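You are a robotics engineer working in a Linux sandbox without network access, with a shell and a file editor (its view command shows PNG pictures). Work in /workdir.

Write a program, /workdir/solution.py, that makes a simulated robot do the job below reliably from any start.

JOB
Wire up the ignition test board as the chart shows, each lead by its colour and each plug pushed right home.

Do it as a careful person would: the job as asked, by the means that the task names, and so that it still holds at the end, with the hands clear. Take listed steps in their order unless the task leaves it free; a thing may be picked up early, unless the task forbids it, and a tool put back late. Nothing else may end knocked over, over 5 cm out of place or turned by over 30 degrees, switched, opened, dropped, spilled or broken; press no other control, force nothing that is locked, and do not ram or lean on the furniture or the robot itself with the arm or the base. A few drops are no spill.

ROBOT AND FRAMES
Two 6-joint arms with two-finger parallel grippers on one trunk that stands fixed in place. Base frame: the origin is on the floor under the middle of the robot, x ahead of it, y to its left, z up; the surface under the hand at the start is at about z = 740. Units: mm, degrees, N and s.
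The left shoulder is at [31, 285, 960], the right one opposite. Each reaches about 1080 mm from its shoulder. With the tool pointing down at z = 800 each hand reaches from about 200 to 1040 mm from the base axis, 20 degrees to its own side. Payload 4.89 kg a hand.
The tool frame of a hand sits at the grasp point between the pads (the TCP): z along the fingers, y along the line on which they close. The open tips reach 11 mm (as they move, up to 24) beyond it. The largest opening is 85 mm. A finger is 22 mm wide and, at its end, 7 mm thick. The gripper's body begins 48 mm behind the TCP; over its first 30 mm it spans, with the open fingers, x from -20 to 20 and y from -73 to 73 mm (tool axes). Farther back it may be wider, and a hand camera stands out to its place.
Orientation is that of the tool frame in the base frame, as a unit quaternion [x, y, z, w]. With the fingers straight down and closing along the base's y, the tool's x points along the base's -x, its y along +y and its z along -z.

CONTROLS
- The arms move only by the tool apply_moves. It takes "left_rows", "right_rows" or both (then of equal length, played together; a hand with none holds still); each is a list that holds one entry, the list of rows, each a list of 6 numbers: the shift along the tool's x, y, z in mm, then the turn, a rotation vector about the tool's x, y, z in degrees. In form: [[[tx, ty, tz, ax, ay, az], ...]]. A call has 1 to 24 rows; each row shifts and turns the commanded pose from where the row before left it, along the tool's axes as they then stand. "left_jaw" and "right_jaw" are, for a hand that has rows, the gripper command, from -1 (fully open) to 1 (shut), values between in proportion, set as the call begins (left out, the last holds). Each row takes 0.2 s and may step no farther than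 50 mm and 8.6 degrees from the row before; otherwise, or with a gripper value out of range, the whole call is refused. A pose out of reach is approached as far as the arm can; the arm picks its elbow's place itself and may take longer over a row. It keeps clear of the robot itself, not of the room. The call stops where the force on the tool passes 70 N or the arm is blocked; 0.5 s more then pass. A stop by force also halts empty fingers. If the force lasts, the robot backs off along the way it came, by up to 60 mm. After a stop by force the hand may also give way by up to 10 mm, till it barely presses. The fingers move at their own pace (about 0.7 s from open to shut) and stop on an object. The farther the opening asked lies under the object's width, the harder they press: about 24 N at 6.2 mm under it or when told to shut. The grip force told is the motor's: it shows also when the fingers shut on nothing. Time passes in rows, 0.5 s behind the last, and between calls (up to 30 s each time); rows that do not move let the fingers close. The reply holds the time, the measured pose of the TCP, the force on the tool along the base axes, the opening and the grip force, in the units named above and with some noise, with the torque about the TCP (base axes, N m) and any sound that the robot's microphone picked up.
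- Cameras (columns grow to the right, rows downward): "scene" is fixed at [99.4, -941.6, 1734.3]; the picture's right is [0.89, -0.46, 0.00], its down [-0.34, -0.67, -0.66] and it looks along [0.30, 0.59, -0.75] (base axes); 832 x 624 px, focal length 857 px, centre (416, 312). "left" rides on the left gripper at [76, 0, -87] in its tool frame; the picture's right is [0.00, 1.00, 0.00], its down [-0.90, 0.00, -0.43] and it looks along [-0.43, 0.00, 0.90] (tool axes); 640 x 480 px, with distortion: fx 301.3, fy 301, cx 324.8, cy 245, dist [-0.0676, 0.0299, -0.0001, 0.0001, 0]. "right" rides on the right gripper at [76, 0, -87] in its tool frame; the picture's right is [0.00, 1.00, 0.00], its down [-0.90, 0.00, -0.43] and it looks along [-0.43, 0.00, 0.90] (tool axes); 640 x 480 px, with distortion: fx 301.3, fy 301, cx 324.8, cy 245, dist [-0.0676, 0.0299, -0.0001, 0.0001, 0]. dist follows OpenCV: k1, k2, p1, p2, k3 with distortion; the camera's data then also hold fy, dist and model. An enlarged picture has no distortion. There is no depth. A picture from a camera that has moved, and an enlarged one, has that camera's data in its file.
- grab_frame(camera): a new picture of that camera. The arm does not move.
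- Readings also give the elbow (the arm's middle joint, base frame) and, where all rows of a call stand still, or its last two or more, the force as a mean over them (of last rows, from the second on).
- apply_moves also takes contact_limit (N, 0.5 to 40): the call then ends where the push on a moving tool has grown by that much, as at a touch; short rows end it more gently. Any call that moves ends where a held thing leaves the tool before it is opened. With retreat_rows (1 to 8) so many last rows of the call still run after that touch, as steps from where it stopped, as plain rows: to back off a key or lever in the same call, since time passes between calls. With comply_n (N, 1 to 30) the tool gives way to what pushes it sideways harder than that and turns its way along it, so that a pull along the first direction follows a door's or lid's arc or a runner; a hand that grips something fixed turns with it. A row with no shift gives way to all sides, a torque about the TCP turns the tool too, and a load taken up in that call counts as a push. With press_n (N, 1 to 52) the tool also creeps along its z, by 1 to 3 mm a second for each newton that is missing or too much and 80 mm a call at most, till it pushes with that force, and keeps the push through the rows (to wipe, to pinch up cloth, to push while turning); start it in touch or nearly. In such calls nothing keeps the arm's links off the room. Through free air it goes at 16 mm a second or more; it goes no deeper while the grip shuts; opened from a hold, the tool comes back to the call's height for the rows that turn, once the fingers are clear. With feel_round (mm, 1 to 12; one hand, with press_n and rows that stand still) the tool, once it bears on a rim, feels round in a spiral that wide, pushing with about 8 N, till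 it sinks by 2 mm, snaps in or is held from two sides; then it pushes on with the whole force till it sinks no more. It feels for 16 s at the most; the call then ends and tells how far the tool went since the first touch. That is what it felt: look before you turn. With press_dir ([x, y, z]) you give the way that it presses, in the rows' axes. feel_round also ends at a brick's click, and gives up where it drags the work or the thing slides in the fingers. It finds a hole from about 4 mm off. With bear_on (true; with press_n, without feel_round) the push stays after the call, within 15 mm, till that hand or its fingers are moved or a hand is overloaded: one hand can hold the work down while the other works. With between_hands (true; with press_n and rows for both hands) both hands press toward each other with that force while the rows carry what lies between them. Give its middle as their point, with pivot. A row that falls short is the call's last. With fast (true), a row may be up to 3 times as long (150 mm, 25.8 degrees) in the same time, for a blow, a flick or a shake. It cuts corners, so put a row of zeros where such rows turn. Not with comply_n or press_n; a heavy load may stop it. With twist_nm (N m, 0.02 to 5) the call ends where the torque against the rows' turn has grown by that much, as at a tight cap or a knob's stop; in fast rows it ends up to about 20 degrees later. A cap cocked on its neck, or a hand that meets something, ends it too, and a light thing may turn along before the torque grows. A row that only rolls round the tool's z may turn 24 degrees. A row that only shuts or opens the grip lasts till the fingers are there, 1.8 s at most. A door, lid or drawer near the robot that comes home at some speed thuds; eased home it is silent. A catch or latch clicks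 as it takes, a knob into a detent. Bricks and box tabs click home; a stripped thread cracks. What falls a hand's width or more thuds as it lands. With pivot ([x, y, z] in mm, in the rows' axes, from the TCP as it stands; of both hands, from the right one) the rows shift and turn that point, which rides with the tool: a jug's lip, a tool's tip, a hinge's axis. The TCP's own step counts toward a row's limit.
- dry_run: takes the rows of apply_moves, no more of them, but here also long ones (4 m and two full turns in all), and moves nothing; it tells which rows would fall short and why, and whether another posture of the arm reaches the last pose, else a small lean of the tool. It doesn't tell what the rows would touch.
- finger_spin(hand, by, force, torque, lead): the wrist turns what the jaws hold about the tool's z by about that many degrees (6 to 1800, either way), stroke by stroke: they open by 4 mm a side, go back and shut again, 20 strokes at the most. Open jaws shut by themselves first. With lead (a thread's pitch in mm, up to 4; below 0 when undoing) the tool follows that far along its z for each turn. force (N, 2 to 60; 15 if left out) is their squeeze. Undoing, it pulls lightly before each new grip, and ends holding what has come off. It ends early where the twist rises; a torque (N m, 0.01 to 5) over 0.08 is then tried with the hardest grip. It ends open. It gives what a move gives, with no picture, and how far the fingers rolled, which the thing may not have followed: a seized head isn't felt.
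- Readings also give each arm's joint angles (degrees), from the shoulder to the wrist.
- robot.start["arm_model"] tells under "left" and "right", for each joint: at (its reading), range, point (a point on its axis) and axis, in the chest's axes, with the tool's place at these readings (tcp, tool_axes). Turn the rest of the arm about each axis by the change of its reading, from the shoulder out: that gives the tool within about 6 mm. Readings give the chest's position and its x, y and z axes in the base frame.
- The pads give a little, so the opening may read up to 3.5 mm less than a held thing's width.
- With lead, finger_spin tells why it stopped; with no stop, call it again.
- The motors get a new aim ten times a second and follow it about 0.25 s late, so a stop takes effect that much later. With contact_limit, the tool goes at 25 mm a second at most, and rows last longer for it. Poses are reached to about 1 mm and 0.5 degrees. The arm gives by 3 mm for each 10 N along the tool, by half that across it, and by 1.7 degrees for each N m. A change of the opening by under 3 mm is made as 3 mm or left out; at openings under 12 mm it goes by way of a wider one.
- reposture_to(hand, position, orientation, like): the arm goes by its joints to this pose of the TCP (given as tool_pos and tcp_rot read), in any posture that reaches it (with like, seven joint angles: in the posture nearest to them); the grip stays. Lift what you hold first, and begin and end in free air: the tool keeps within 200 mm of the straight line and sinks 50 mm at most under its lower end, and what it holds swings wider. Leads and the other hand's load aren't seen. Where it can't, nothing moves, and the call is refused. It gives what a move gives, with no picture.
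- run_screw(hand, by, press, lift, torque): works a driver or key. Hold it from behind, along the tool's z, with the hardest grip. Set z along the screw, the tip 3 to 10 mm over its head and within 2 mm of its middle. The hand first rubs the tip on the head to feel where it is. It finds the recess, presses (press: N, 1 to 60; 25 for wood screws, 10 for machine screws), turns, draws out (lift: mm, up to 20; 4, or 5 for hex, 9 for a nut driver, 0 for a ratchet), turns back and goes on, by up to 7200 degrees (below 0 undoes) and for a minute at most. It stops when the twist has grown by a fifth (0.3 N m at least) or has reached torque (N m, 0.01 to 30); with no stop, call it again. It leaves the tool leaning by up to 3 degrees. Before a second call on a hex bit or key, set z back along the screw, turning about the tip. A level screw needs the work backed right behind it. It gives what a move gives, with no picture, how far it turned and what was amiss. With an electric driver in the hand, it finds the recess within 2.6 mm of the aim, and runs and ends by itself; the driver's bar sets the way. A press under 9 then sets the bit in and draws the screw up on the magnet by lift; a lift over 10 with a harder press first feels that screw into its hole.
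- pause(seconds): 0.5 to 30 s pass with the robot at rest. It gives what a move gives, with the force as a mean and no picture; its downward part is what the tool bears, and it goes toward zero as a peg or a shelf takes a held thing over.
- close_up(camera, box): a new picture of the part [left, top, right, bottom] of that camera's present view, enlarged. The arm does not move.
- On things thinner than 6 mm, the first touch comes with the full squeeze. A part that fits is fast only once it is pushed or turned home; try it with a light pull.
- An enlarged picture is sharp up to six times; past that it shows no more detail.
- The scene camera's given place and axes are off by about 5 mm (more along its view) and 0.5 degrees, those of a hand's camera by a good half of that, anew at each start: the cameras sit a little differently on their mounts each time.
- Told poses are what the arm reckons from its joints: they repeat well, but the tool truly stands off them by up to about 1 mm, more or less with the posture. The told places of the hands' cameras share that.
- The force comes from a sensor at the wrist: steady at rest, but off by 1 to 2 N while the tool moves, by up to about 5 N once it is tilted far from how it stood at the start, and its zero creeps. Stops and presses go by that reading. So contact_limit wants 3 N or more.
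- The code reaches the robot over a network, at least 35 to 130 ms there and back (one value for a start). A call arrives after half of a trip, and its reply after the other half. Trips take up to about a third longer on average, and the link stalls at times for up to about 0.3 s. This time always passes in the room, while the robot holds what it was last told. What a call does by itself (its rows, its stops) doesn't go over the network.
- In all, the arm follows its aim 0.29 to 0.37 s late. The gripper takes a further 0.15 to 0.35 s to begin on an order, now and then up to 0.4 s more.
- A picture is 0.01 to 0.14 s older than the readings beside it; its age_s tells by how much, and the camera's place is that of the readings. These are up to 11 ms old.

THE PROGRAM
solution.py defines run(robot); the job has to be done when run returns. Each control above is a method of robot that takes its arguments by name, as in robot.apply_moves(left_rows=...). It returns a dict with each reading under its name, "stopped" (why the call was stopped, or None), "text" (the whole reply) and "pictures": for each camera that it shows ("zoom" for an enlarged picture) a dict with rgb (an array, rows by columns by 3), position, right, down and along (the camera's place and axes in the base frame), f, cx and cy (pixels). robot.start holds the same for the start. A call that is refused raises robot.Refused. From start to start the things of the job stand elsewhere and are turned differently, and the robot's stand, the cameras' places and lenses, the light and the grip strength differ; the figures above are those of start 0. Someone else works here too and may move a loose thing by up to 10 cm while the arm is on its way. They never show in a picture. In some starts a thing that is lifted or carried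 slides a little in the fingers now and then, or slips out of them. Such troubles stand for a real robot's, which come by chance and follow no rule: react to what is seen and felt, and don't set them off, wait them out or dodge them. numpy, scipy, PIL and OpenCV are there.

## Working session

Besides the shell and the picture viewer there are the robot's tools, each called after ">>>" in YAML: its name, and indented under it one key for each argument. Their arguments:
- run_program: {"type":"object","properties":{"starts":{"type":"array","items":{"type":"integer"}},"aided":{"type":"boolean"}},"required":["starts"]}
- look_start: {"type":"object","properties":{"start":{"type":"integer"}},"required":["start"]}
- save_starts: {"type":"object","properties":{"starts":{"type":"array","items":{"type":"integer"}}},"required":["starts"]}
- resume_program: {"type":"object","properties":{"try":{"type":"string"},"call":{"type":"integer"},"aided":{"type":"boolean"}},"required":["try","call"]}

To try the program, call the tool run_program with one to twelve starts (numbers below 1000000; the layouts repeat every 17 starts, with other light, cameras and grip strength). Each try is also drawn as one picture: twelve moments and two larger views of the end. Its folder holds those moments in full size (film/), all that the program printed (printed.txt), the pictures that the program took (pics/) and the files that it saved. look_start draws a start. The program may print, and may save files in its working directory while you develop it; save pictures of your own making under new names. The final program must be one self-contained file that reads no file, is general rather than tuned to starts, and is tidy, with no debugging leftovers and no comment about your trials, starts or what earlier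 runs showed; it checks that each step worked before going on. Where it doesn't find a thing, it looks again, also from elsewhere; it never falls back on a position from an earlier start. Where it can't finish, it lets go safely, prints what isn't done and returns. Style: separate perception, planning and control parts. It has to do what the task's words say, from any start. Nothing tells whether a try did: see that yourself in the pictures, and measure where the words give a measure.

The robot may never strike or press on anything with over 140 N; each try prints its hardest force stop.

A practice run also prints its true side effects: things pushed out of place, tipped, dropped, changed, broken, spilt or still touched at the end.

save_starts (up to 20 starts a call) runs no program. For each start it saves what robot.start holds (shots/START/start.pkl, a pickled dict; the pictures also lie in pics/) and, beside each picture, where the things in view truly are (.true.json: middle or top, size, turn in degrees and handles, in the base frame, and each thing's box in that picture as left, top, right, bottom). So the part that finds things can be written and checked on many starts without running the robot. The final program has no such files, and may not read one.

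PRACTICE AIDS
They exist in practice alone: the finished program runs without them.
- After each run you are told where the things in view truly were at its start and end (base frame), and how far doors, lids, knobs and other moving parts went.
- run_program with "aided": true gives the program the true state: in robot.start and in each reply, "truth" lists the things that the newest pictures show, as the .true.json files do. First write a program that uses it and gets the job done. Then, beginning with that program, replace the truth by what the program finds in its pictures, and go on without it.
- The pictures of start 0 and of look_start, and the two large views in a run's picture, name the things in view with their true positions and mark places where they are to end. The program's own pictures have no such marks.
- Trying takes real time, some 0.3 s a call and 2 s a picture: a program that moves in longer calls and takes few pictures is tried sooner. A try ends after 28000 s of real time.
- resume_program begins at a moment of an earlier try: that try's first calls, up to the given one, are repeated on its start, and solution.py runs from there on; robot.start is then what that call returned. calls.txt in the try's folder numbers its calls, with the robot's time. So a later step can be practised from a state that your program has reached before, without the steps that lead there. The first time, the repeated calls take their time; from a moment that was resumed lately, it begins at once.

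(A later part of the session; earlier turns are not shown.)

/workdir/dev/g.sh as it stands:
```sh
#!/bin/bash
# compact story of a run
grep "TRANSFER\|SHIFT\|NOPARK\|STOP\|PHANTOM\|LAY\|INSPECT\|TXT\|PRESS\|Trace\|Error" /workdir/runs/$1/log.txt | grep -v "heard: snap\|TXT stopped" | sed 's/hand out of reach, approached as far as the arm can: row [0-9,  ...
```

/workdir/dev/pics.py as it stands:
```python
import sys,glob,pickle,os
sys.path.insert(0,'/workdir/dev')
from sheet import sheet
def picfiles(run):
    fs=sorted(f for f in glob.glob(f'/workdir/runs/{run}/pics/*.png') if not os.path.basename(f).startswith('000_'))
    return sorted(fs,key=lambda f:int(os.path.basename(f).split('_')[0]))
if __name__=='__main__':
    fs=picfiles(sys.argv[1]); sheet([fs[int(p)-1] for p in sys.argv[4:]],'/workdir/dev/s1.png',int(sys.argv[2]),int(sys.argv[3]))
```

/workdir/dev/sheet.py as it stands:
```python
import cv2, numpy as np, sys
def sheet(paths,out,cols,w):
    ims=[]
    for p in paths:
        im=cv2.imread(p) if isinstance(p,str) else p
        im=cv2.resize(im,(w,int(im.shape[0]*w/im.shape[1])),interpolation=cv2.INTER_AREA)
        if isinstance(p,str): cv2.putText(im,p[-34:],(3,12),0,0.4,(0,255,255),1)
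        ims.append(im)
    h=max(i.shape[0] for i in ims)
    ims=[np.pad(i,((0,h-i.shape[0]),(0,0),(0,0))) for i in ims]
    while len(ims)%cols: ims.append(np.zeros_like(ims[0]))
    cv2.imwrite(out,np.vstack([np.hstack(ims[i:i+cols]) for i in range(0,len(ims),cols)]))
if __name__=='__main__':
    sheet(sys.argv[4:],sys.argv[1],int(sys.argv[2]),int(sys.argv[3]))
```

```bash
cd /workdir; awk 'NR%6==0' /tmp/mon.txt | cut -c1-200 | head -14; dev/g.sh 013_start18; tail -n 75 runs/013_start18/log.txt | grep -v "^ \|^Trace" | cut -c1-190 | head -50
```

```text
10:40:45 Mem: 3984 2713 982 13 516 1270 297464 python3.13 296264 python3.13 296180 python3.13 295780 python3.13 294848 python3.13 286972 python3.13 286576 python3.13
10:46:45 Mem: 3984 2954 862 13 398 1030 317088 python3.13 316900 python3.13 316112 python3.13 314880 python3.13 314800 python3.13 314728 python3.13 311496 python3.13
10:52:45 Mem: 3984 2832 990 13 395 1152 333924 python3.13 332104 python3.13 331176 python3.13 328844 python3.13 328288 python3.13 328252 python3.13 328028 python3.13
10:58:46 Mem: 3984 2970 902 13 346 1013 358256 python3.13 353856 python3.13 344080 python3.13 343512 python3.13 343252 python3.13 341908 python3.13 340220 python3.13
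11:04:46 Mem: 3984 633 3321 13 266 3350 335824 python3.13 16716 python3.13 15692 python3.13 14852 process_api 4280 sh 4220 sh 3960 ps
11:10:46 Mem: 3984 657 3347 13 207 3327 361740 python3.13 16724 python3.13 15692 python3.13 15400 process_api 4280 sh 4220 sh 3952 ps
11:16:46 Mem: 3984 649 3370 13 178 3335 364384 python3.13 16736 python3.13 15692 python3.13 14852 process_api 4280 sh 4220 sh 3936 ps
11:22:46 Mem: 3984 648 3373 13 173 3335 371296 python3.13 16744 python3.13 15692 python3.13 14852 process_api 4280 sh 4220 sh 3940 ps
11:28:46 Mem: 3984 647 3376 13 169 3337 367228 python3.13 16756 python3.13 15692 python3.13 14852 process_api 4280 sh 4220 sh 3956 ps
11:34:46 Mem: 3984 653 3371 13 166 3330 375420 python3.13 16768 python3.13 15692 python3.13 14852 process_api 4280 sh 4220 sh 3952 ps
11:40:47 Mem: 3984 656 3371 13 161 3328 378444 python3.13 16780 python3.13 15692 python3.13 14852 process_api 4280 sh 4220 sh 3956 ps
11:46:47 Mem: 3984 655 3373 13 158 3329 381048 python3.13 16784 python3.13 15692 python3.13 14852 process_api 4280 sh 4220 sh 3952 ps
[31 t49 p15] TRANSFER red [ 580.4 -137.1 5.9] yaw-75 tilt0 s0.56 REGULATOR DC c0.31 left 45 -15 => True
[74 t123 p27] TRANSFER red [ 354.5 -131.4 6. ] yaw154 tilt0 s0.46 BATTERY PLUS c0.00 right 45 -30
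[95 t166 p32] LAY_DOWN => False
[101 t173 p35] TRANSFER red [ 359. -125.3 5.9] yaw116 tilt0 s0.49 BATTERY PLUS c0.80 right 45 -30
[123 t218 p40] LAY_DOWN => False
[129 t226 p43] TRANSFER red [ 361.2 -121.3 6. ] yaw107 tilt0 s0.48 BATTERY PLUS c0.80 right 45 -30
[163 t276 p54] Traceback (most recent call last):
KeyError: 'right_tool_pos'
[74 t123 p27]   ends red [ 354.5 -131.4    6. ] yaw154 tilt0 s0.46 w41 58>gre
[74 t123 p27] TRANSFER red [ 354.5 -131.4    6. ] yaw154 tilt0 s0.46 BATTERY PLUS c0.00 right 45 -30
[76 t130 p28]   track red [349.9 -53.8 746.2] yaw154 tilt2 s0.75 d [0.5 0.8 0.1]  err[ 0.5  0.8 -0. ] truetilt0
[78 t132 p29]   track red [349.5 -54.  746.3] yaw154 tilt2 s0.80 d [-0.4 -0.3  0. ]  err[0.1 0.5 0. ] truetilt0
[82 t137 p30]   track red [349.5 -54.  746.4] yaw155 tilt3 s0.79 d [0.  0.  0.2]  err[0.1 0.6 0.2] truetilt0
[84 t140 p30]   pick (array([-2.8,  0. , 24.3]), 45) open 12.0 grip 29.9 z 766.2
[90 t151 p32]   held red [ 475.2 -300.1  828.1] yaw150 tilt52 s0.65 d [-6.8  4.5  1.6] dtip [-19.5  11.6   6.6]  err[-10.    5.7   2.3] truetilt87
[90 t151 p32]   watch True offs [('right', array([-0. , -0.5,  0.5])), ('left', array([ 1.8,  0.5, -0.5]))] -90 38
[90 t151 p32]   line_up False miss [-19.3  11.6  24.9]
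[95 t166 p32]   LAY_DOWN
[95 t166 p32] TRANSFER -> False
[95 t166 p32]   stepped {'red': 1} 18
[101 t173 p35]   old  yellow [-88.5 -86.9   5.9] yaw83 tilt-0 s0.49 w41 114>bla | yellow [ 218.5 -115.     6. ] yaw-92 tilt1 s0.41 w41 176<bla 223>bla
[101 t173 p35]   old  black [-145.6 -102.7    5.9] yaw86 tilt0 s0.51 w41 | black [ 160.4 -123.8    6.4] yaw-87 tilt-2 s0.39 w41 117>yel 166<yel 179<blu
[101 t173 p35]   old  blue [ -26.2 -111.7    6.1] yaw79 tilt-0 s0.53 w41 38>bla | blue [ 279.1 -160.8    6. ] yaw-98 tilt0 s0.53 w41
[101 t173 p35]   ends green [627.5 -73.6   6.2] yaw-87 tilt2 s0.54 w41 | green [320.  -88.6   6.1] yaw93 tilt1 s0.51 w41 98<red
[101 t173 p35]   ends red [ 359.  -125.3    5.9] yaw116 tilt0 s0.49 w41 69>gre
[101 t173 p35] TRANSFER red [ 359.  -125.3    5.9] yaw116 tilt0 s0.49 BATTERY PLUS c0.80 right 45 -30
[103 t180 p36]   track red [356.9 -58.8 746.1] yaw115 tilt2 s0.71 d [1.4 0.2 0.1]  err[ 1.3  1.6 -0.1] truetilt0
[105 t182 p37]   track red [356.8 -58.9 746.8] yaw115 tilt2 s0.71 d [-0.1 -0.1  0.7]  err[1.2 1.5 0.5] truetilt0
[109 t188 p38]   track red [356.9 -58.9 746.9] yaw115 tilt2 s0.74 d [0.1 0.  0.1]  err[1.3 1.5 0.6] truetilt0
[111 t190 p38]   pick (array([-2.1, -0. , 23.3]), 45) open 12.0 grip 30.1 z 765.4
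[118 t203 p40]   held red [ 473.5 -299.3  829. ] yaw150 tilt52 s0.64 d [-8.8  5.7  3.3] dtip [-21.7  13.    8.5]  err[-12.8   7.5   3.3] truetilt87
[118 t203 p40]   watch True offs [('right', array([ 0.1, -0.4,  0.5]))] -90 38
[118 t203 p40]   line_up False miss [-21.2  12.5  26.1]
[123 t218 p40]   LAY_DOWN
[123 t218 p40] TRANSFER -> False
[123 t218 p40]   stepped {'red': 2} 22
[129 t226 p43]   old  yellow [-88.5 -86.9   5.9] yaw83 tilt-0 s0.49 w41 114>bla | yellow [ 218.5 -115.     6. ] yaw-92 tilt1 s0.41 w41 176<bla 223>bla
[129 t226 p43]   old  black [-145.6 -102.7    5.9] yaw86 tilt0 s0.51 w41 | black [ 160.4 -123.8    6.4] yaw-87 tilt-2 s0.39 w41 117>yel 166<yel 179<blu
[129 t226 p43]   old  blue [ -26.2 -111.7    6.1] yaw79 tilt-0 s0.53 w41 38>bla | blue [ 279.1 -160.8    6. ] yaw-98 tilt0 s0.53 w41
[129 t226 p43]   ends green [627.5 -73.7   5.9] yaw-87 tilt0 s0.55 w41 | green [320.  -88.8   6. ] yaw94 tilt1 s0.48 w41 103<red
[129 t226 p43]   ends red [ 361.2 -121.3    6. ] yaw107 tilt0 s0.48 w41 70>gre
[129 t226 p43] TRANSFER red [ 361.2 -121.3    6. ] yaw107 tilt0 s0.48 BATTERY PLUS c0.80 right 45 -30
[131 t234 p44]   track red [361.1 -61.5 746.2] yaw106 tilt2 s0.71 d [ 1.7 -0.3  0. ]  err[ 1.4  1.2 -0.1] truetilt0
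[133 t236 p45]   track red [360.8 -61.4 746.5] yaw106 tilt2 s0.74 d [-0.3  0.1  0.3]  err[1.1 1.3 0.2] truetilt0
[137 t241 p46]   track red [360.9 -61.4 746.6] yaw106 tilt2 s0.74 d [0.  0.  0.1]  err[1.2 1.3 0.3] truetilt0
[139 t244 p46]   pick (array([-1.9, -0. , 24. ]), 45) open 12.0 grip 30.0 z 765.4
[144 t254 p48]   held red [ 477.7 -301.4  825.9] yaw-28 tilt83 s0.62 d [-4.2  3.3  0. ] dtip [-1.7  1.9  0.2]  err[-3.7  3.3  0.9] truetilt89
[144 t254 p48]   watch True offs [('right', array([ 0.1, -0.3,  0.4]))] -90 38
[148 t257 p50]   held red [ 484.  -305.7  810.7] yaw146 tilt88 s0.70 d [ 1.9 -1.4 -0.5] dtip [ 1.1 -0.9 -0.5]  err[-2.2  1.5  0.8] truetilt83
[151 t258 p52]   held red [ 481.5 -304.2  811.2] yaw-16 tilt89 s0.68 d [-0.3  0.6 -0.3] dtip [ 0.2  0.3 -0.3]  err[-2.4  1.8  0.2] truetilt85
[151 t258 p52]   line_up True miss [0.3 0.2 3.1]
[162 t273 p54]   held red [ 481.  -304.   802.6] yaw-28 tilt67 s0.67 d [-1.1  0.6  9.9] dtip [ 6.7 -3.7 11.9]  err[-0.9  0.9  0.1] truetilt78
[163 t276 p54] Traceback (most recent call last):
KeyError: 'right_tool_pos'

[163 t276 p54] cpu 27 MB 325
```

```bash
cd /workdir && dev/g.sh 013_start22 | cut -c1-120 | head -70
```

```text
[30 t47 p15] TRANSFER green [ 596.9 -211.8 5. ] yaw-91 tilt-0 s0.62 REGULATOR AC c0.22 left 45 0 => True
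[69 t113 p27] TRANSFER green [ 296. -119.6 5.8] yaw147 tilt3 s0.51 STATOR CHARGE c0.00 right 45 0 => True
[109 t173 p39] TRANSFER red [ 629.6 -168.3 5.2] yaw-91 tilt-1 s0.60 REGULATOR DC c0.28 left 45 -15 => True
[146 t233 p49] NOPARK left [ 391.9 -174.7 877.7]
[152 t247 p51] TRANSFER red [ 368.2 -150.4 5.4] yaw161 tilt2 s0.49 BATTERY PLUS c0.00 right 45 -30
[173 t288 p56] LAY_DOWN => False
[179 t295 p59] TRANSFER red [ 370.3 -147.1 5.5] yaw114 tilt2 s0.54 BATTERY PLUS c0.80 right 45 -30
[200 t338 p64] LAY_DOWN => False
[206 t346 p67] SHIFT red [ 372.8 -145.6 -21.3] open 25 to [ 402.8 -158. -18.3] yaw-72>-32 cost0.18
[225 t379 p71] TRANSFER red [ 406. -156.4 5.2] yaw117 tilt-1 s0.55 BATTERY PLUS c0.00 right 45 -30
[245 t420 p76] LAY_DOWN => False
[253 t426 p81] TRANSFER black [-104.9 -70.6 5.3] yaw88 tilt2 s0.49 CDI KEY c0.45 right 45 0 => True
[295 t496 p94] TRANSFER black [ 199.7 -149.7 5.8] yaw-177 tilt4 s0.39 SWITCH OFF c0.00 left 45 0 => True
[336 t554 p108] TRANSFER yellow [251.2 -95.9 5.1] yaw-87 tilt-0 s0.49 CDI COIL c0.25 left 45 0 => True
[380 t618 p122] TRANSFER yellow [ -65.5 -114.6 6. ] yaw152 tilt4 s0.49 COIL IN c0.00 right 45 30 => True
[423 t684 p134] TRANSFER red [ 407.1 -156.5 5.8] yaw117 tilt4 s0.55 BATTERY PLUS c0.80 right 45 -30
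[443 t724 p139] LAY_DOWN => False
[449 t730 p142] TRANSFER blue [-119.7 -134.5 5.4] yaw77 tilt0 s0.58 CDI PULSE c1.03 right 45 0 => True
[492 t794 p154] NOPARK right [405.4 135.8 862.1]
[498 t808 p156] TRANSFER blue [ 207.8 -188.8 5.2] yaw173 tilt-0 s0.42 STATOR PULSE c0.00 right 45 0 => True
[537 t867 p168] SHIFT red [ 408.3 -157.2 -21.3] open 25 to [ 378.3 -158. -18.3] yaw-63>-38 cost0.14
[554 t895 p172] TRANSFER red [ 383.4 -152.6 5.5] yaw110 tilt2 s0.55 BATTERY PLUS c0.00 right 45 -30
[575 t936 p177] LAY_DOWN => False
[581 t944 p180] TRANSFER red [ 384.8 -151.3 5.6] yaw111 tilt3 s0.53 BATTERY PLUS c0.80 right 45 -30
[602 t984 p185] LAY_DOWN => False
[608 t992 p188] SHIFT red [ 385.7 -150.6 -21.3] open 25 to [ 415.7 -182. -18.3] yaw-69>-25 cost0.21
[625 t1020 p192] TRANSFER red [ 421.8 -167.5 5.1] yaw126 tilt-0 s0.57 BATTERY PLUS c0.00 right 45 -30
[647 t1061 p197] LAY_DOWN => False
[653 t1069 p200] TRANSFER red [ 423.1 -166.9 5.9] yaw124 tilt4 s0.55 BATTERY PLUS c0.80 right 45 -30
[675 t1110 p205] LAY_DOWN => False
[681 t1118 p208] SHIFT red [ 424.9 -165.3 -21.3] open 25 to [ 394.9 -158. -18.3] yaw-55>-34 cost0.13
[715 t1174 p216] TRANSFER red [ 432.3 -156.5 5. ] yaw122 tilt0 s0.54 BATTERY PLUS c0.00 right 45 -30
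[736 t1214 p221] LAY_DOWN => False
[742 t1222 p224] TRANSFER red [ 433.1 -156.1 5. ] yaw121 tilt-0 s0.54 BATTERY PLUS c0.80 right 45 -30
[762 t1261 p229] LAY_DOWN => False
[768 t1269 p232] SHIFT red [ 434. -156.3 -21.3] open 25 to [ 464. -158. -18.3] yaw-58>-13 cost0.18
[787 t1299 p236] TRANSFER red [ 467.3 -156.7 5.1] yaw136 tilt0 s0.53 BATTERY PLUS c0.00 right 45 -30
[808 t1339 p241] LAY_DOWN => False
[814 t1346 p244] TRANSFER red [ 467.6 -156.1 5.1] yaw135 tilt-0 s0.56 BATTERY PLUS c0.80 right 45 -30
[834 t1384 p249] LAY_DOWN => False
[840 t1392 p252] SHIFT red [ 467.7 -156.8 -21.3] open 25 to [ 437.7 -182. -18.3] yaw-45>-19 cost0.15
[859 t1421 p256] TRANSFER red [ 442. -171.6 5.2] yaw133 tilt1 s0.54 BATTERY PLUS c0.00 right 45 -30
[879 t1460 p261] LAY_DOWN => False
[885 t1468 p264] TRANSFER red [ 442.1 -169.9 5.2] yaw132 tilt-0 s0.53 BATTERY PLUS c0.80 right 45 -30
[907 t1509 p269] LAY_DOWN => False
[913 t1516 p272] SHIFT red [ 443.5 -169. -21.3] open 25 to [ 413.5 -182. -18.3] yaw-49>-25 cost0.14
[968 t1606 p284] TRANSFER red [ 439.8 -171.5 5.1] yaw132 tilt-0 s0.53 BATTERY PLUS c1.60 right 45 -30
[988 t1644 p289] LAY_DOWN => False
[994 t1652 p292] SHIFT red [ 450.8 -159.1 -18.8] open 25 to [ 416.3 -169.1 -15.8] yaw-50>-26 cost0.24
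[1032 t1714 p300] TRANSFER red [ 448.7 -157.2 5.5] yaw131 tilt-1 s0.54 BATTERY PLUS c0.00 right 45 -30
[1052 t1753 p305] LAY_DOWN => False
[1058 t1760 p308] TRANSFER red [ 448.7 -157.7 5.1] yaw131 tilt-0 s0.54 BATTERY PLUS c0.80 right 45 -30
[1080 t1801 p313] LAY_DOWN => False
[1086 t1809 p316] SHIFT red [ 459.3 -149.4 -18.5] open 25 to [ 424.9 -145.2 -15.8] yaw-50>-27 cost0.23
[1104 t1839 p320] TRANSFER red [ 418.9 -156.6 5.7] yaw116 tilt3 s0.55 BATTERY PLUS c0.00 right 45 -30
[1126 t1881 p325] LAY_DOWN => False
[1132 t1888 p328] TRANSFER red [ 418.8 -157. 5.1] yaw118 tilt-0 s0.54 BATTERY PLUS c0.80 right 45 -30
[1154 t1930 p333] LAY_DOWN => False
[1160 t1938 p336] SHIFT red [ 446. -142. -21.3] open 16 to [ 481.7 -151.1 -18.3] yaw-51>4 cost0.42
[1178 t1967 p340] TRANSFER red [ 478.9 -174.7 5.5] yaw157 tilt2 s0.54 BATTERY PLUS c0.00 right 45 -30
[1199 t2006 p345] LAY_DOWN => False
[1205 t2013 p348] TRANSFER red [ 479.3 -171.4 5.5] yaw150 tilt1 s0.54 BATTERY PLUS c0.80 right 45 -30
[1226 t2052 p353] LAY_DOWN => False
[1232 t2059 p356] SHIFT red [ 480.8 -170.8 -21.3] open 25 to [ 450.8 -182. -18.3] yaw-31>-15 cost0.11
[1249 t2086 p360] TRANSFER red [ 455.2 -174.7 5.1] yaw139 tilt0 s0.55 BATTERY PLUS c0.00 right 45 -30
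[1269 t2124 p365] LAY_DOWN => False
[1275 t2132 p368] TRANSFER red [ 456.2 -172.8 5. ] yaw139 tilt-0 s0.55 BATTERY PLUS c0.80 right 45 -30
[1297 t2172 p373] LAY_DOWN => False
[1303 t2180 p376] SHIFT red [ 456.6 -171. -21.3] open 25 to [ 426.6 -182. -18.3] yaw-41>-22 cost0.12
[1322 t2209 p380] TRANSFER red [ 432.3 -171.5 5.8] yaw131 tilt4 s0.54 BATTERY PLUS c0.80 right 45 -30
```

```bash
cd /workdir && grep -n "held\|watch \|line_up" runs/013_start22/log.txt | sed -n '12,24p' | cut -c1-170; python dev/pics.py 013_start18 4 480 25 28 30 31 32 47 48 53 && ls runs/013_start18/film
```

```text
58:[133 t213 p46]   line_up True miss [ 0.1 -0.6  3. ]
76:[168 t274 p56]   held red [ 475.8 -303.   828.8] yaw149 tilt51 s0.65 d [-6.4  2.7  1.6] dtip [-19.5  10.5   7. ]  err[-10.4   4.9   4.2] truetilt88
77:[168 t274 p56]   watch True offs [('right', array([-0.,  0., -0.]))] -90 38
78:[168 t274 p56]   line_up False miss [-18.9  10.4  25.2]
91:[195 t323 p64]   held red [ 475.9 -304.5  829. ] yaw144 tilt55 s0.71 d [-5.2  1.4  2. ] dtip [-16.2   9.3   6.3]  err[-8.9  3.5  4.1] truetilt85
92:[195 t323 p64]   watch True offs [('right', array([0.1, 0.1, 0.1])), ('left', array([-1.5,  0.3, -0.3]))] -90 38
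93:[195 t323 p64]   line_up False miss [-16.9   9.1  24.3]
113:[240 t406 p76]   held red [ 475.4 -303.7  829.2] yaw145 tilt55 s0.67 d [-5.8  2.1  2. ] dtip [-17.   10.    6.3]  err[-9.4  4.3  4.3] truetilt87
114:[240 t406 p76]   watch True offs [('right', array([0.1, 0.1, 0.1])), ('left', array([-1.6,  0.3, -0.3]))] -90 38
115:[240 t406 p76]   line_up False miss [-17.5   9.8  24.4]
130:[270 t460 p86]   held black [483.9 173.5 825.8] yaw-173 tilt88 s0.42 d [ 2.  -0.9 -0.8] dtip [ 1.1 -0.9 -0.8]  err[ 1.7 -0.6  0.8] truetilt88
131:[270 t460 p86]   watch True offs [('right', array([-0. , -0.4, -0. ])), ('left', array([-0.7,  0.4, -0.1]))] -110 43
132:[273 t462 p88]   held black [481.8 174.3 812. ] yaw72 tilt90 s0.48 d [-0.1 -0.1 -0.3] dtip [-0.2  0.1 -0.3]  err[ 1.8 -0.6  1. ] truetilt89
00_0s.png
01_20s.png
02_43s.png
03_62s.png
04_82s.png
05_100s.png
06_115s.png
07_137s.png
08_166s.png
09_203s.png
10_234s.png
11_276s.png
```

View /workdir/dev/s1.png

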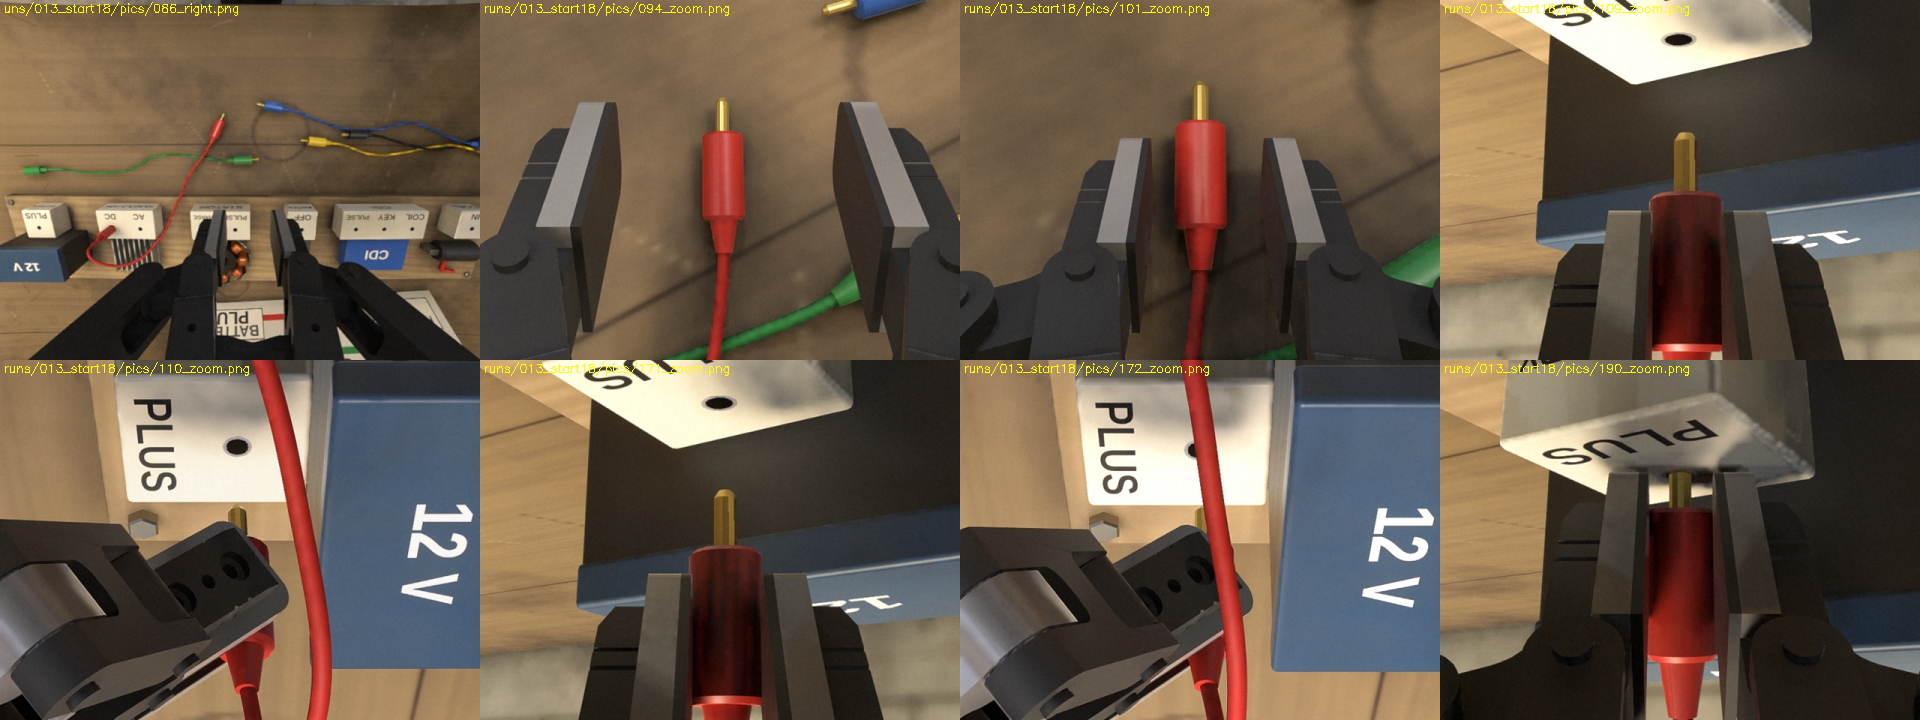

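View /workdir/runs/013_start18/film.png

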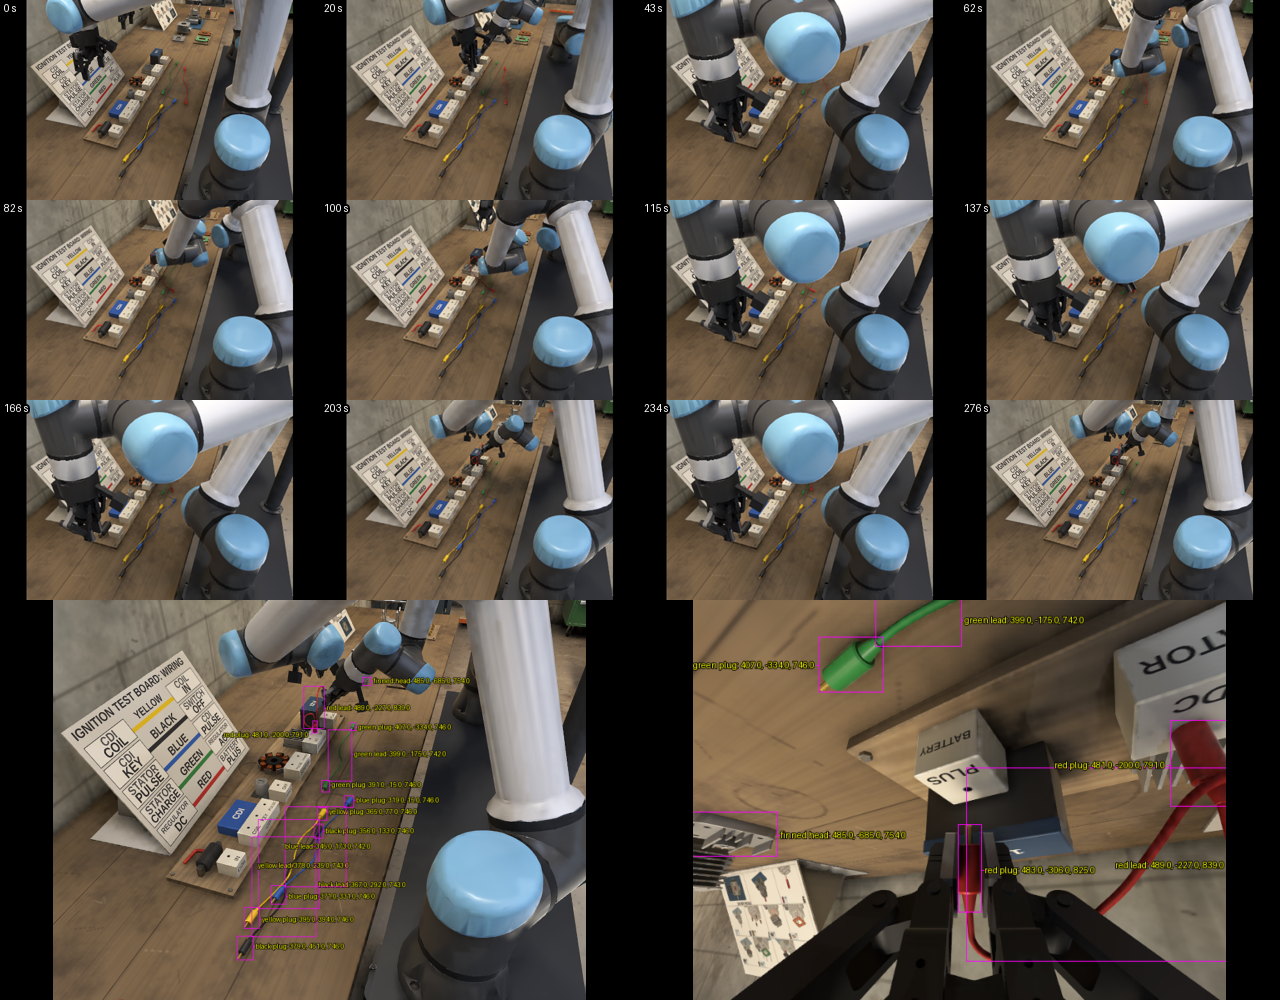

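```bash
cd /workdir; ls; ls dev; wc -l src/*.py; cat dev/tail.txt; cat dev/build.sh; cat dev/g.sh
```

```text
dev
pics
runs
shots
solution.py
src
start0
_all.py
base0.py
build.sh
cam.py
cfg_old.txt
cross.pkl
ed.py
g.sh
lib.py
mkdata.py
mkdata2.py
mkdata3.py
o0.txt
o1.txt
ph0.pkl
ph1.pkl
pics.py
s1.png
s2.png
sheet.py
survey.pkl
survey2.pkl
survey_main.txt
t_board.py
t_col.py
t_cr2.py
t_cr3.py
t_cross.py
t_final.py
t_gap.py
t_geo.py
t_hist.py
t_lay.py
t_map.py
t_map2.py
t_meet.py
t_mem.py
t_ph.py
t_ph2.py
t_ph3.py
t_ph4.py
t_ph5.py
t_plan.py
t_plan2.py
t_plug.py
t_self.py
t_unx.py
tail.txt
   79 src/a_head.py
  146 src/b_view.py
  128 src/c_board.py
  316 src/d_leads.py
  281 src/e_motion.py
  305 src/f_plans.py
  176 src/g_control.py
  520 src/h_job.py
 1951 total


# ---- development harness ----
import pickle as _pk, time as _tm, traceback as _tb
_LOG=[]; _REC=[]; _ST={'n':0,'t':0,'pic':0,'truth':{}}
np.set_printoptions(precision=1,suppress=True,linewidth=220)
def _log(*a): _LOG.append(f"[{_ST['n']} t{_ST['t']:.0f} p{_ST['pic']}] "+' '.join(str(x) for x in a))
class _Proxy:
    def __init__(s,r): s.r=r; s.start=r.start; s.Refused=r.Refused; _REC.append(('start',{},s.slim(r.start)))
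    def slim(s,r): return {k:({c:{kk:vv for kk,vv in p.items() if kk!='rgb'} for c,p in v.items()} if k=='pictures' else v) for k,v in r.items()}
    def __getattr__(s,name):
        def f(**k):
            r=getattr(s.r,name)(**k); _ST['n']+=1; _ST['t']=r.get('time_s',_ST['t']); _REC.append((name,k,s.slim(r)))
            if name in('close_up','grab_frame'): _ST['pic']+=1; _ST['truth']=r.get('truth',[])
            if r.get('stopped') and 'contact_limit' not in k: _log('  STOP',r['stopped'])
            for l in r['text'].splitlines():
                if l and not l.startswith(('left_','right_','left joints','right joints','chest','time','stops so far')) and name=='apply_moves' and 'contact_limit' not in k: _log('  TXT',l[:130])
            return r
        return f
def _tr(p):
    c=[t for t in _ST['truth'] if t['name']==p.colour+' plug']
    if not c: return ''
    m=p.point(6); t=min(c,key=lambda t:np.linalg.norm(t['centre']-m))
    return f" err{m-t['centre']} truetilt{90-t['tilt']}"
def _pl(p,b=None):
    if p is None: return 'None'
    c=p.centre if b is None else b.local(p.centre)+[0,0,44]
    return f"{p.colour} {c} yaw{yaw_of(p.axis):.0f} tilt{p.tilt:.0f} s{p.score:.2f}"
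def _wrap(owner,name,after=None,before=None):
    g=globals(); f=g[name] if owner is None else getattr(owner,name)
    def w(*a,**k):
        if before: before(*a,**k)
        r=f(*a,**k)
        if after: after(r,*a,**k)
        return r
    if owner is None: g[name]=w
    else: setattr(owner,name,w)
def _ends(r,j,v):
    for c in j.unfinished(): _log('  ends' if c in r else '  old ',' | '.join(_pl(e.plug,j.board)+f" w{len(e.wire)}"+''.join(f" {x.along}{'>' if x.on_top else '<'}{x.colour[:3]}" for x in e.crossings) for e in j.ends[c]) or c)
_wrap(Job,'note_leads',_ends)
_wrap(Job,'find_board',lambda r,j:_log('board',r,j.board,[(h.mount.shift,h.mount.turn) for h in j.robot.hands.values()]))
_wrap(Job,'transfer',lambda r,j,t,m:_log('TRANSFER ->',r),lambda j,t,m:_log('TRANSFER',_pl(t.plug,j.board),t.socket,f'c{t.cost:.2f}',m.hand,m.lean,round(m.yaw)))
_wrap(Job,'shift',None,lambda j,s,h:_log('SHIFT',s.plug.colour+('' if s.then else ' UNX' if s.opening else ' RAKE'),j.board.local(s.pinch.position),'open',s.opening,'to',j.board.local(s.way[-1].position),f'yaw{s.pinch.yaw:.0f}>{s.way[-1].yaw:.0f} cost{s.cost:.2f}'))
_wrap(Job,'inspect',lambda r,j:_log('INSPECT',r))
_wrap(Robot,'go',lambda r,s,h,g,*a,**k:r or _log('  nogo',h.name,g.position,round(g.yaw),round(g.pitch),'at',h.position))
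_wrap(None,'track_plug',lambda r,v,p,*a:_log('  track',_pl(r),'d',r.centre-p.centre,_tr(r)))
_wrap(None,'pick',lambda r,room,h,p,l:_log('  pick',r and (r.centre,round(yaw_of([r.axis[2],r.axis[0]]))),'open',h.opening,'grip',h.read('grip_force'),'z',h.position[2]))
_wrap(None,'fit_held_plug',lambda r,v,p,*a:_log('  held',_pl(r),'d',r.centre-p.centre,'dtip',r.point(24)-p.point(24),_tr(r)))
_wrap(Plugging,'watch_from',lambda r,s,w:_log('  watch',r,'offs',list(s.offsets.items()),round(w.yaw),round(w.pitch)))
_wrap(Plugging,'line_up',lambda r,s:_log('  line_up',r,'miss',s.plug.point(24)-s.socket))
_wrap(Job,'unmask',lambda r,j,c,v:r and _log('  PHANTOM',_pl(j.room.phantoms[-1],j.board)))
_wrap(Job,'step',lambda r,j:_log('  stepped',dict(j.setbacks),round(_tm.process_time())))
_wrap(Robot,'park',lambda r,s,h:r or _log('  NOPARK',h.name,h.position))
def _pushlog(s): _ST['push']=len(_REC); _ST['ps']=s
def _pushed(r,s):
    h=s.hand.name; out=[]
    for n,k,q in _REC[_ST['push']:]:
        tip=np.array(q[h+'_tool_pos'])+Rotation.from_quat(q[h+'_tcp_rot']).as_matrix()@s.held.point(24)
        out.append(f"{s.socket[2]-tip[2]:.1f}/{q[h+'_ft_force'][2]:.0f}"+('*' if 'snap' in q['text'] else ''))
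    _log('  push',r,' '.join(out),'F',s.hand.force)
_wrap(Plugging,'push',_pushed,_pushlog)
_wrap(None,'standing_height',lambda r,v,c,s:_log('  standing',c,r,_tr(seated_plug(c,s))))
def _pressed(r,h,p):
    _log('  PRESS_DOWN',' '.join(f"{p.position[2]-q[h.name+'_tool_pos'][2]:.1f}/{q[h.name+'_ft_force'][2]:.0f}/o{q[h.name+'_opening']:.0f}"+('*' if 'snap' in q['text'] else '') for n,k,q in _REC[_ST['push']:]))
_wrap(None,'press_down',_pressed,lambda h,p:_pushlog(h))
_wrap(None,'put_back',lambda r,*a:_log('  LAY_DOWN'))
_wrap(Plugging,'feel_for_hole',lambda r,s:_log('  FEEL',r,'miss',s.plug.point(24)-s.socket,_REC[-1][2]['text'][:400].split('left_')[0]))
import os as _os
_CFG=eval(open('/workdir/dev/cfg.txt').read()) if _os.path.exists('/workdir/dev/cfg.txt') else {}
def _resume(robot):
    rec=_pk.load(open(f"/workdir/runs/{_CFG['run']}/rec.pkl",'rb')); st=dict(rec[0][2])
    for k,a,q in rec[1:_CFG['call']+1]: st.update({x:y for x,y in q.items() if x.startswith(HANDS)})
    st['pictures']={c:dict(p,rgb=np.zeros((480,640,3))) for c,p in rec[0][2]['pictures'].items()}
    for h in HANDS:
        R0,R1=(Rotation.from_quat(q[h+'_tcp_rot']).as_matrix() for q in (rec[0][2],st)); p=st['pictures'][h]
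        p['position']=np.array(st[h+'_tool_pos'])+R1@R0.T@(np.array(p['position'])-rec[0][2][h+'_tool_pos'])
        for k in ('right','down','along'): p[k]=R1@R0.T@np.array(p[k])
    robot.start=st
    d=[d for d in _pk.load(open('/workdir/dev/survey2.pkl','rb')) if d['run']==_CFG['run']][0]
    def fb(j):
        j.room.board=Board(*d['b']); j.room.plugged=dict(_CFG['plugged'])
        for h,hand in j.robot.hands.items(): hand.mount.shift,hand.mount.turn,hand.mount.white=d['M'][h]
        return True
    Job.find_board=fb
if _CFG.get('offsets'):
    _push=Plugging.push
    def _offpush(s):
        if _CFG['offsets']: s.socket0=s.socket; s.socket=s.socket+_CFG['offsets'].pop(0); s.hand.settle(s.pose(3.5)); r=_push(s); s.socket=s.socket0; return r
        return _push(s)
    Plugging.push=_offpush
_run=run
def run(robot):
    t=_tm.process_time()
    robot=_Proxy(robot)
    if _CFG.get('run'): _resume(robot)
    try: _run(robot)
    except Exception:
        _log(_tb.format_exc()); print(_tb.format_exc()[-600:])
    import resource; _log('cpu',round(_tm.process_time()-t),'MB',resource.getrusage(0).ru_maxrss//1000)
    open('log.txt','w').write('\n'.join(_LOG)+'\n'); _pk.dump(_REC,open('rec.pkl','wb'))
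    print(_LOG[-1],'T',sum('TRANSFER ->' in l for l in _LOG),'S',sum('SHIFT' in l for l in _LOG),'P',sum('PRESS_DOWN' in l for l in _LOG))
#!/bin/bash
cd /workdir
if [ "$1" = final ]; then cat src/*.py > solution.py; else cat src/*.py dev/tail.txt > solution.py; fi
python -c "exec(open('/workdir/solution.py').read())" && wc -l solution.py
#!/bin/bash
# compact story of a run
grep "TRANSFER\|SHIFT\|NOPARK\|STOP\|PHANTOM\|LAY\|INSPECT\|TXT\|PRESS\|Trace\|Error" /workdir/runs/$1/log.txt | grep -v "heard: snap\|TXT stopped" | sed 's/hand out of reach, approached as far as the arm can: row [0-9, ]*(row [0-9]*://; s/stopped in row [0-9]* //; s/; the commanded.*//; s/  */ /g' | cut -c1-125 | awk '{k=$4$5$6; if($5=="->"){printf "   => %s\n",$6} else if(k!=p||$4=="TRANSFER")print; p=k}' | sed ':a;N;$!ba;s/\n   =>/ =>/g'
```

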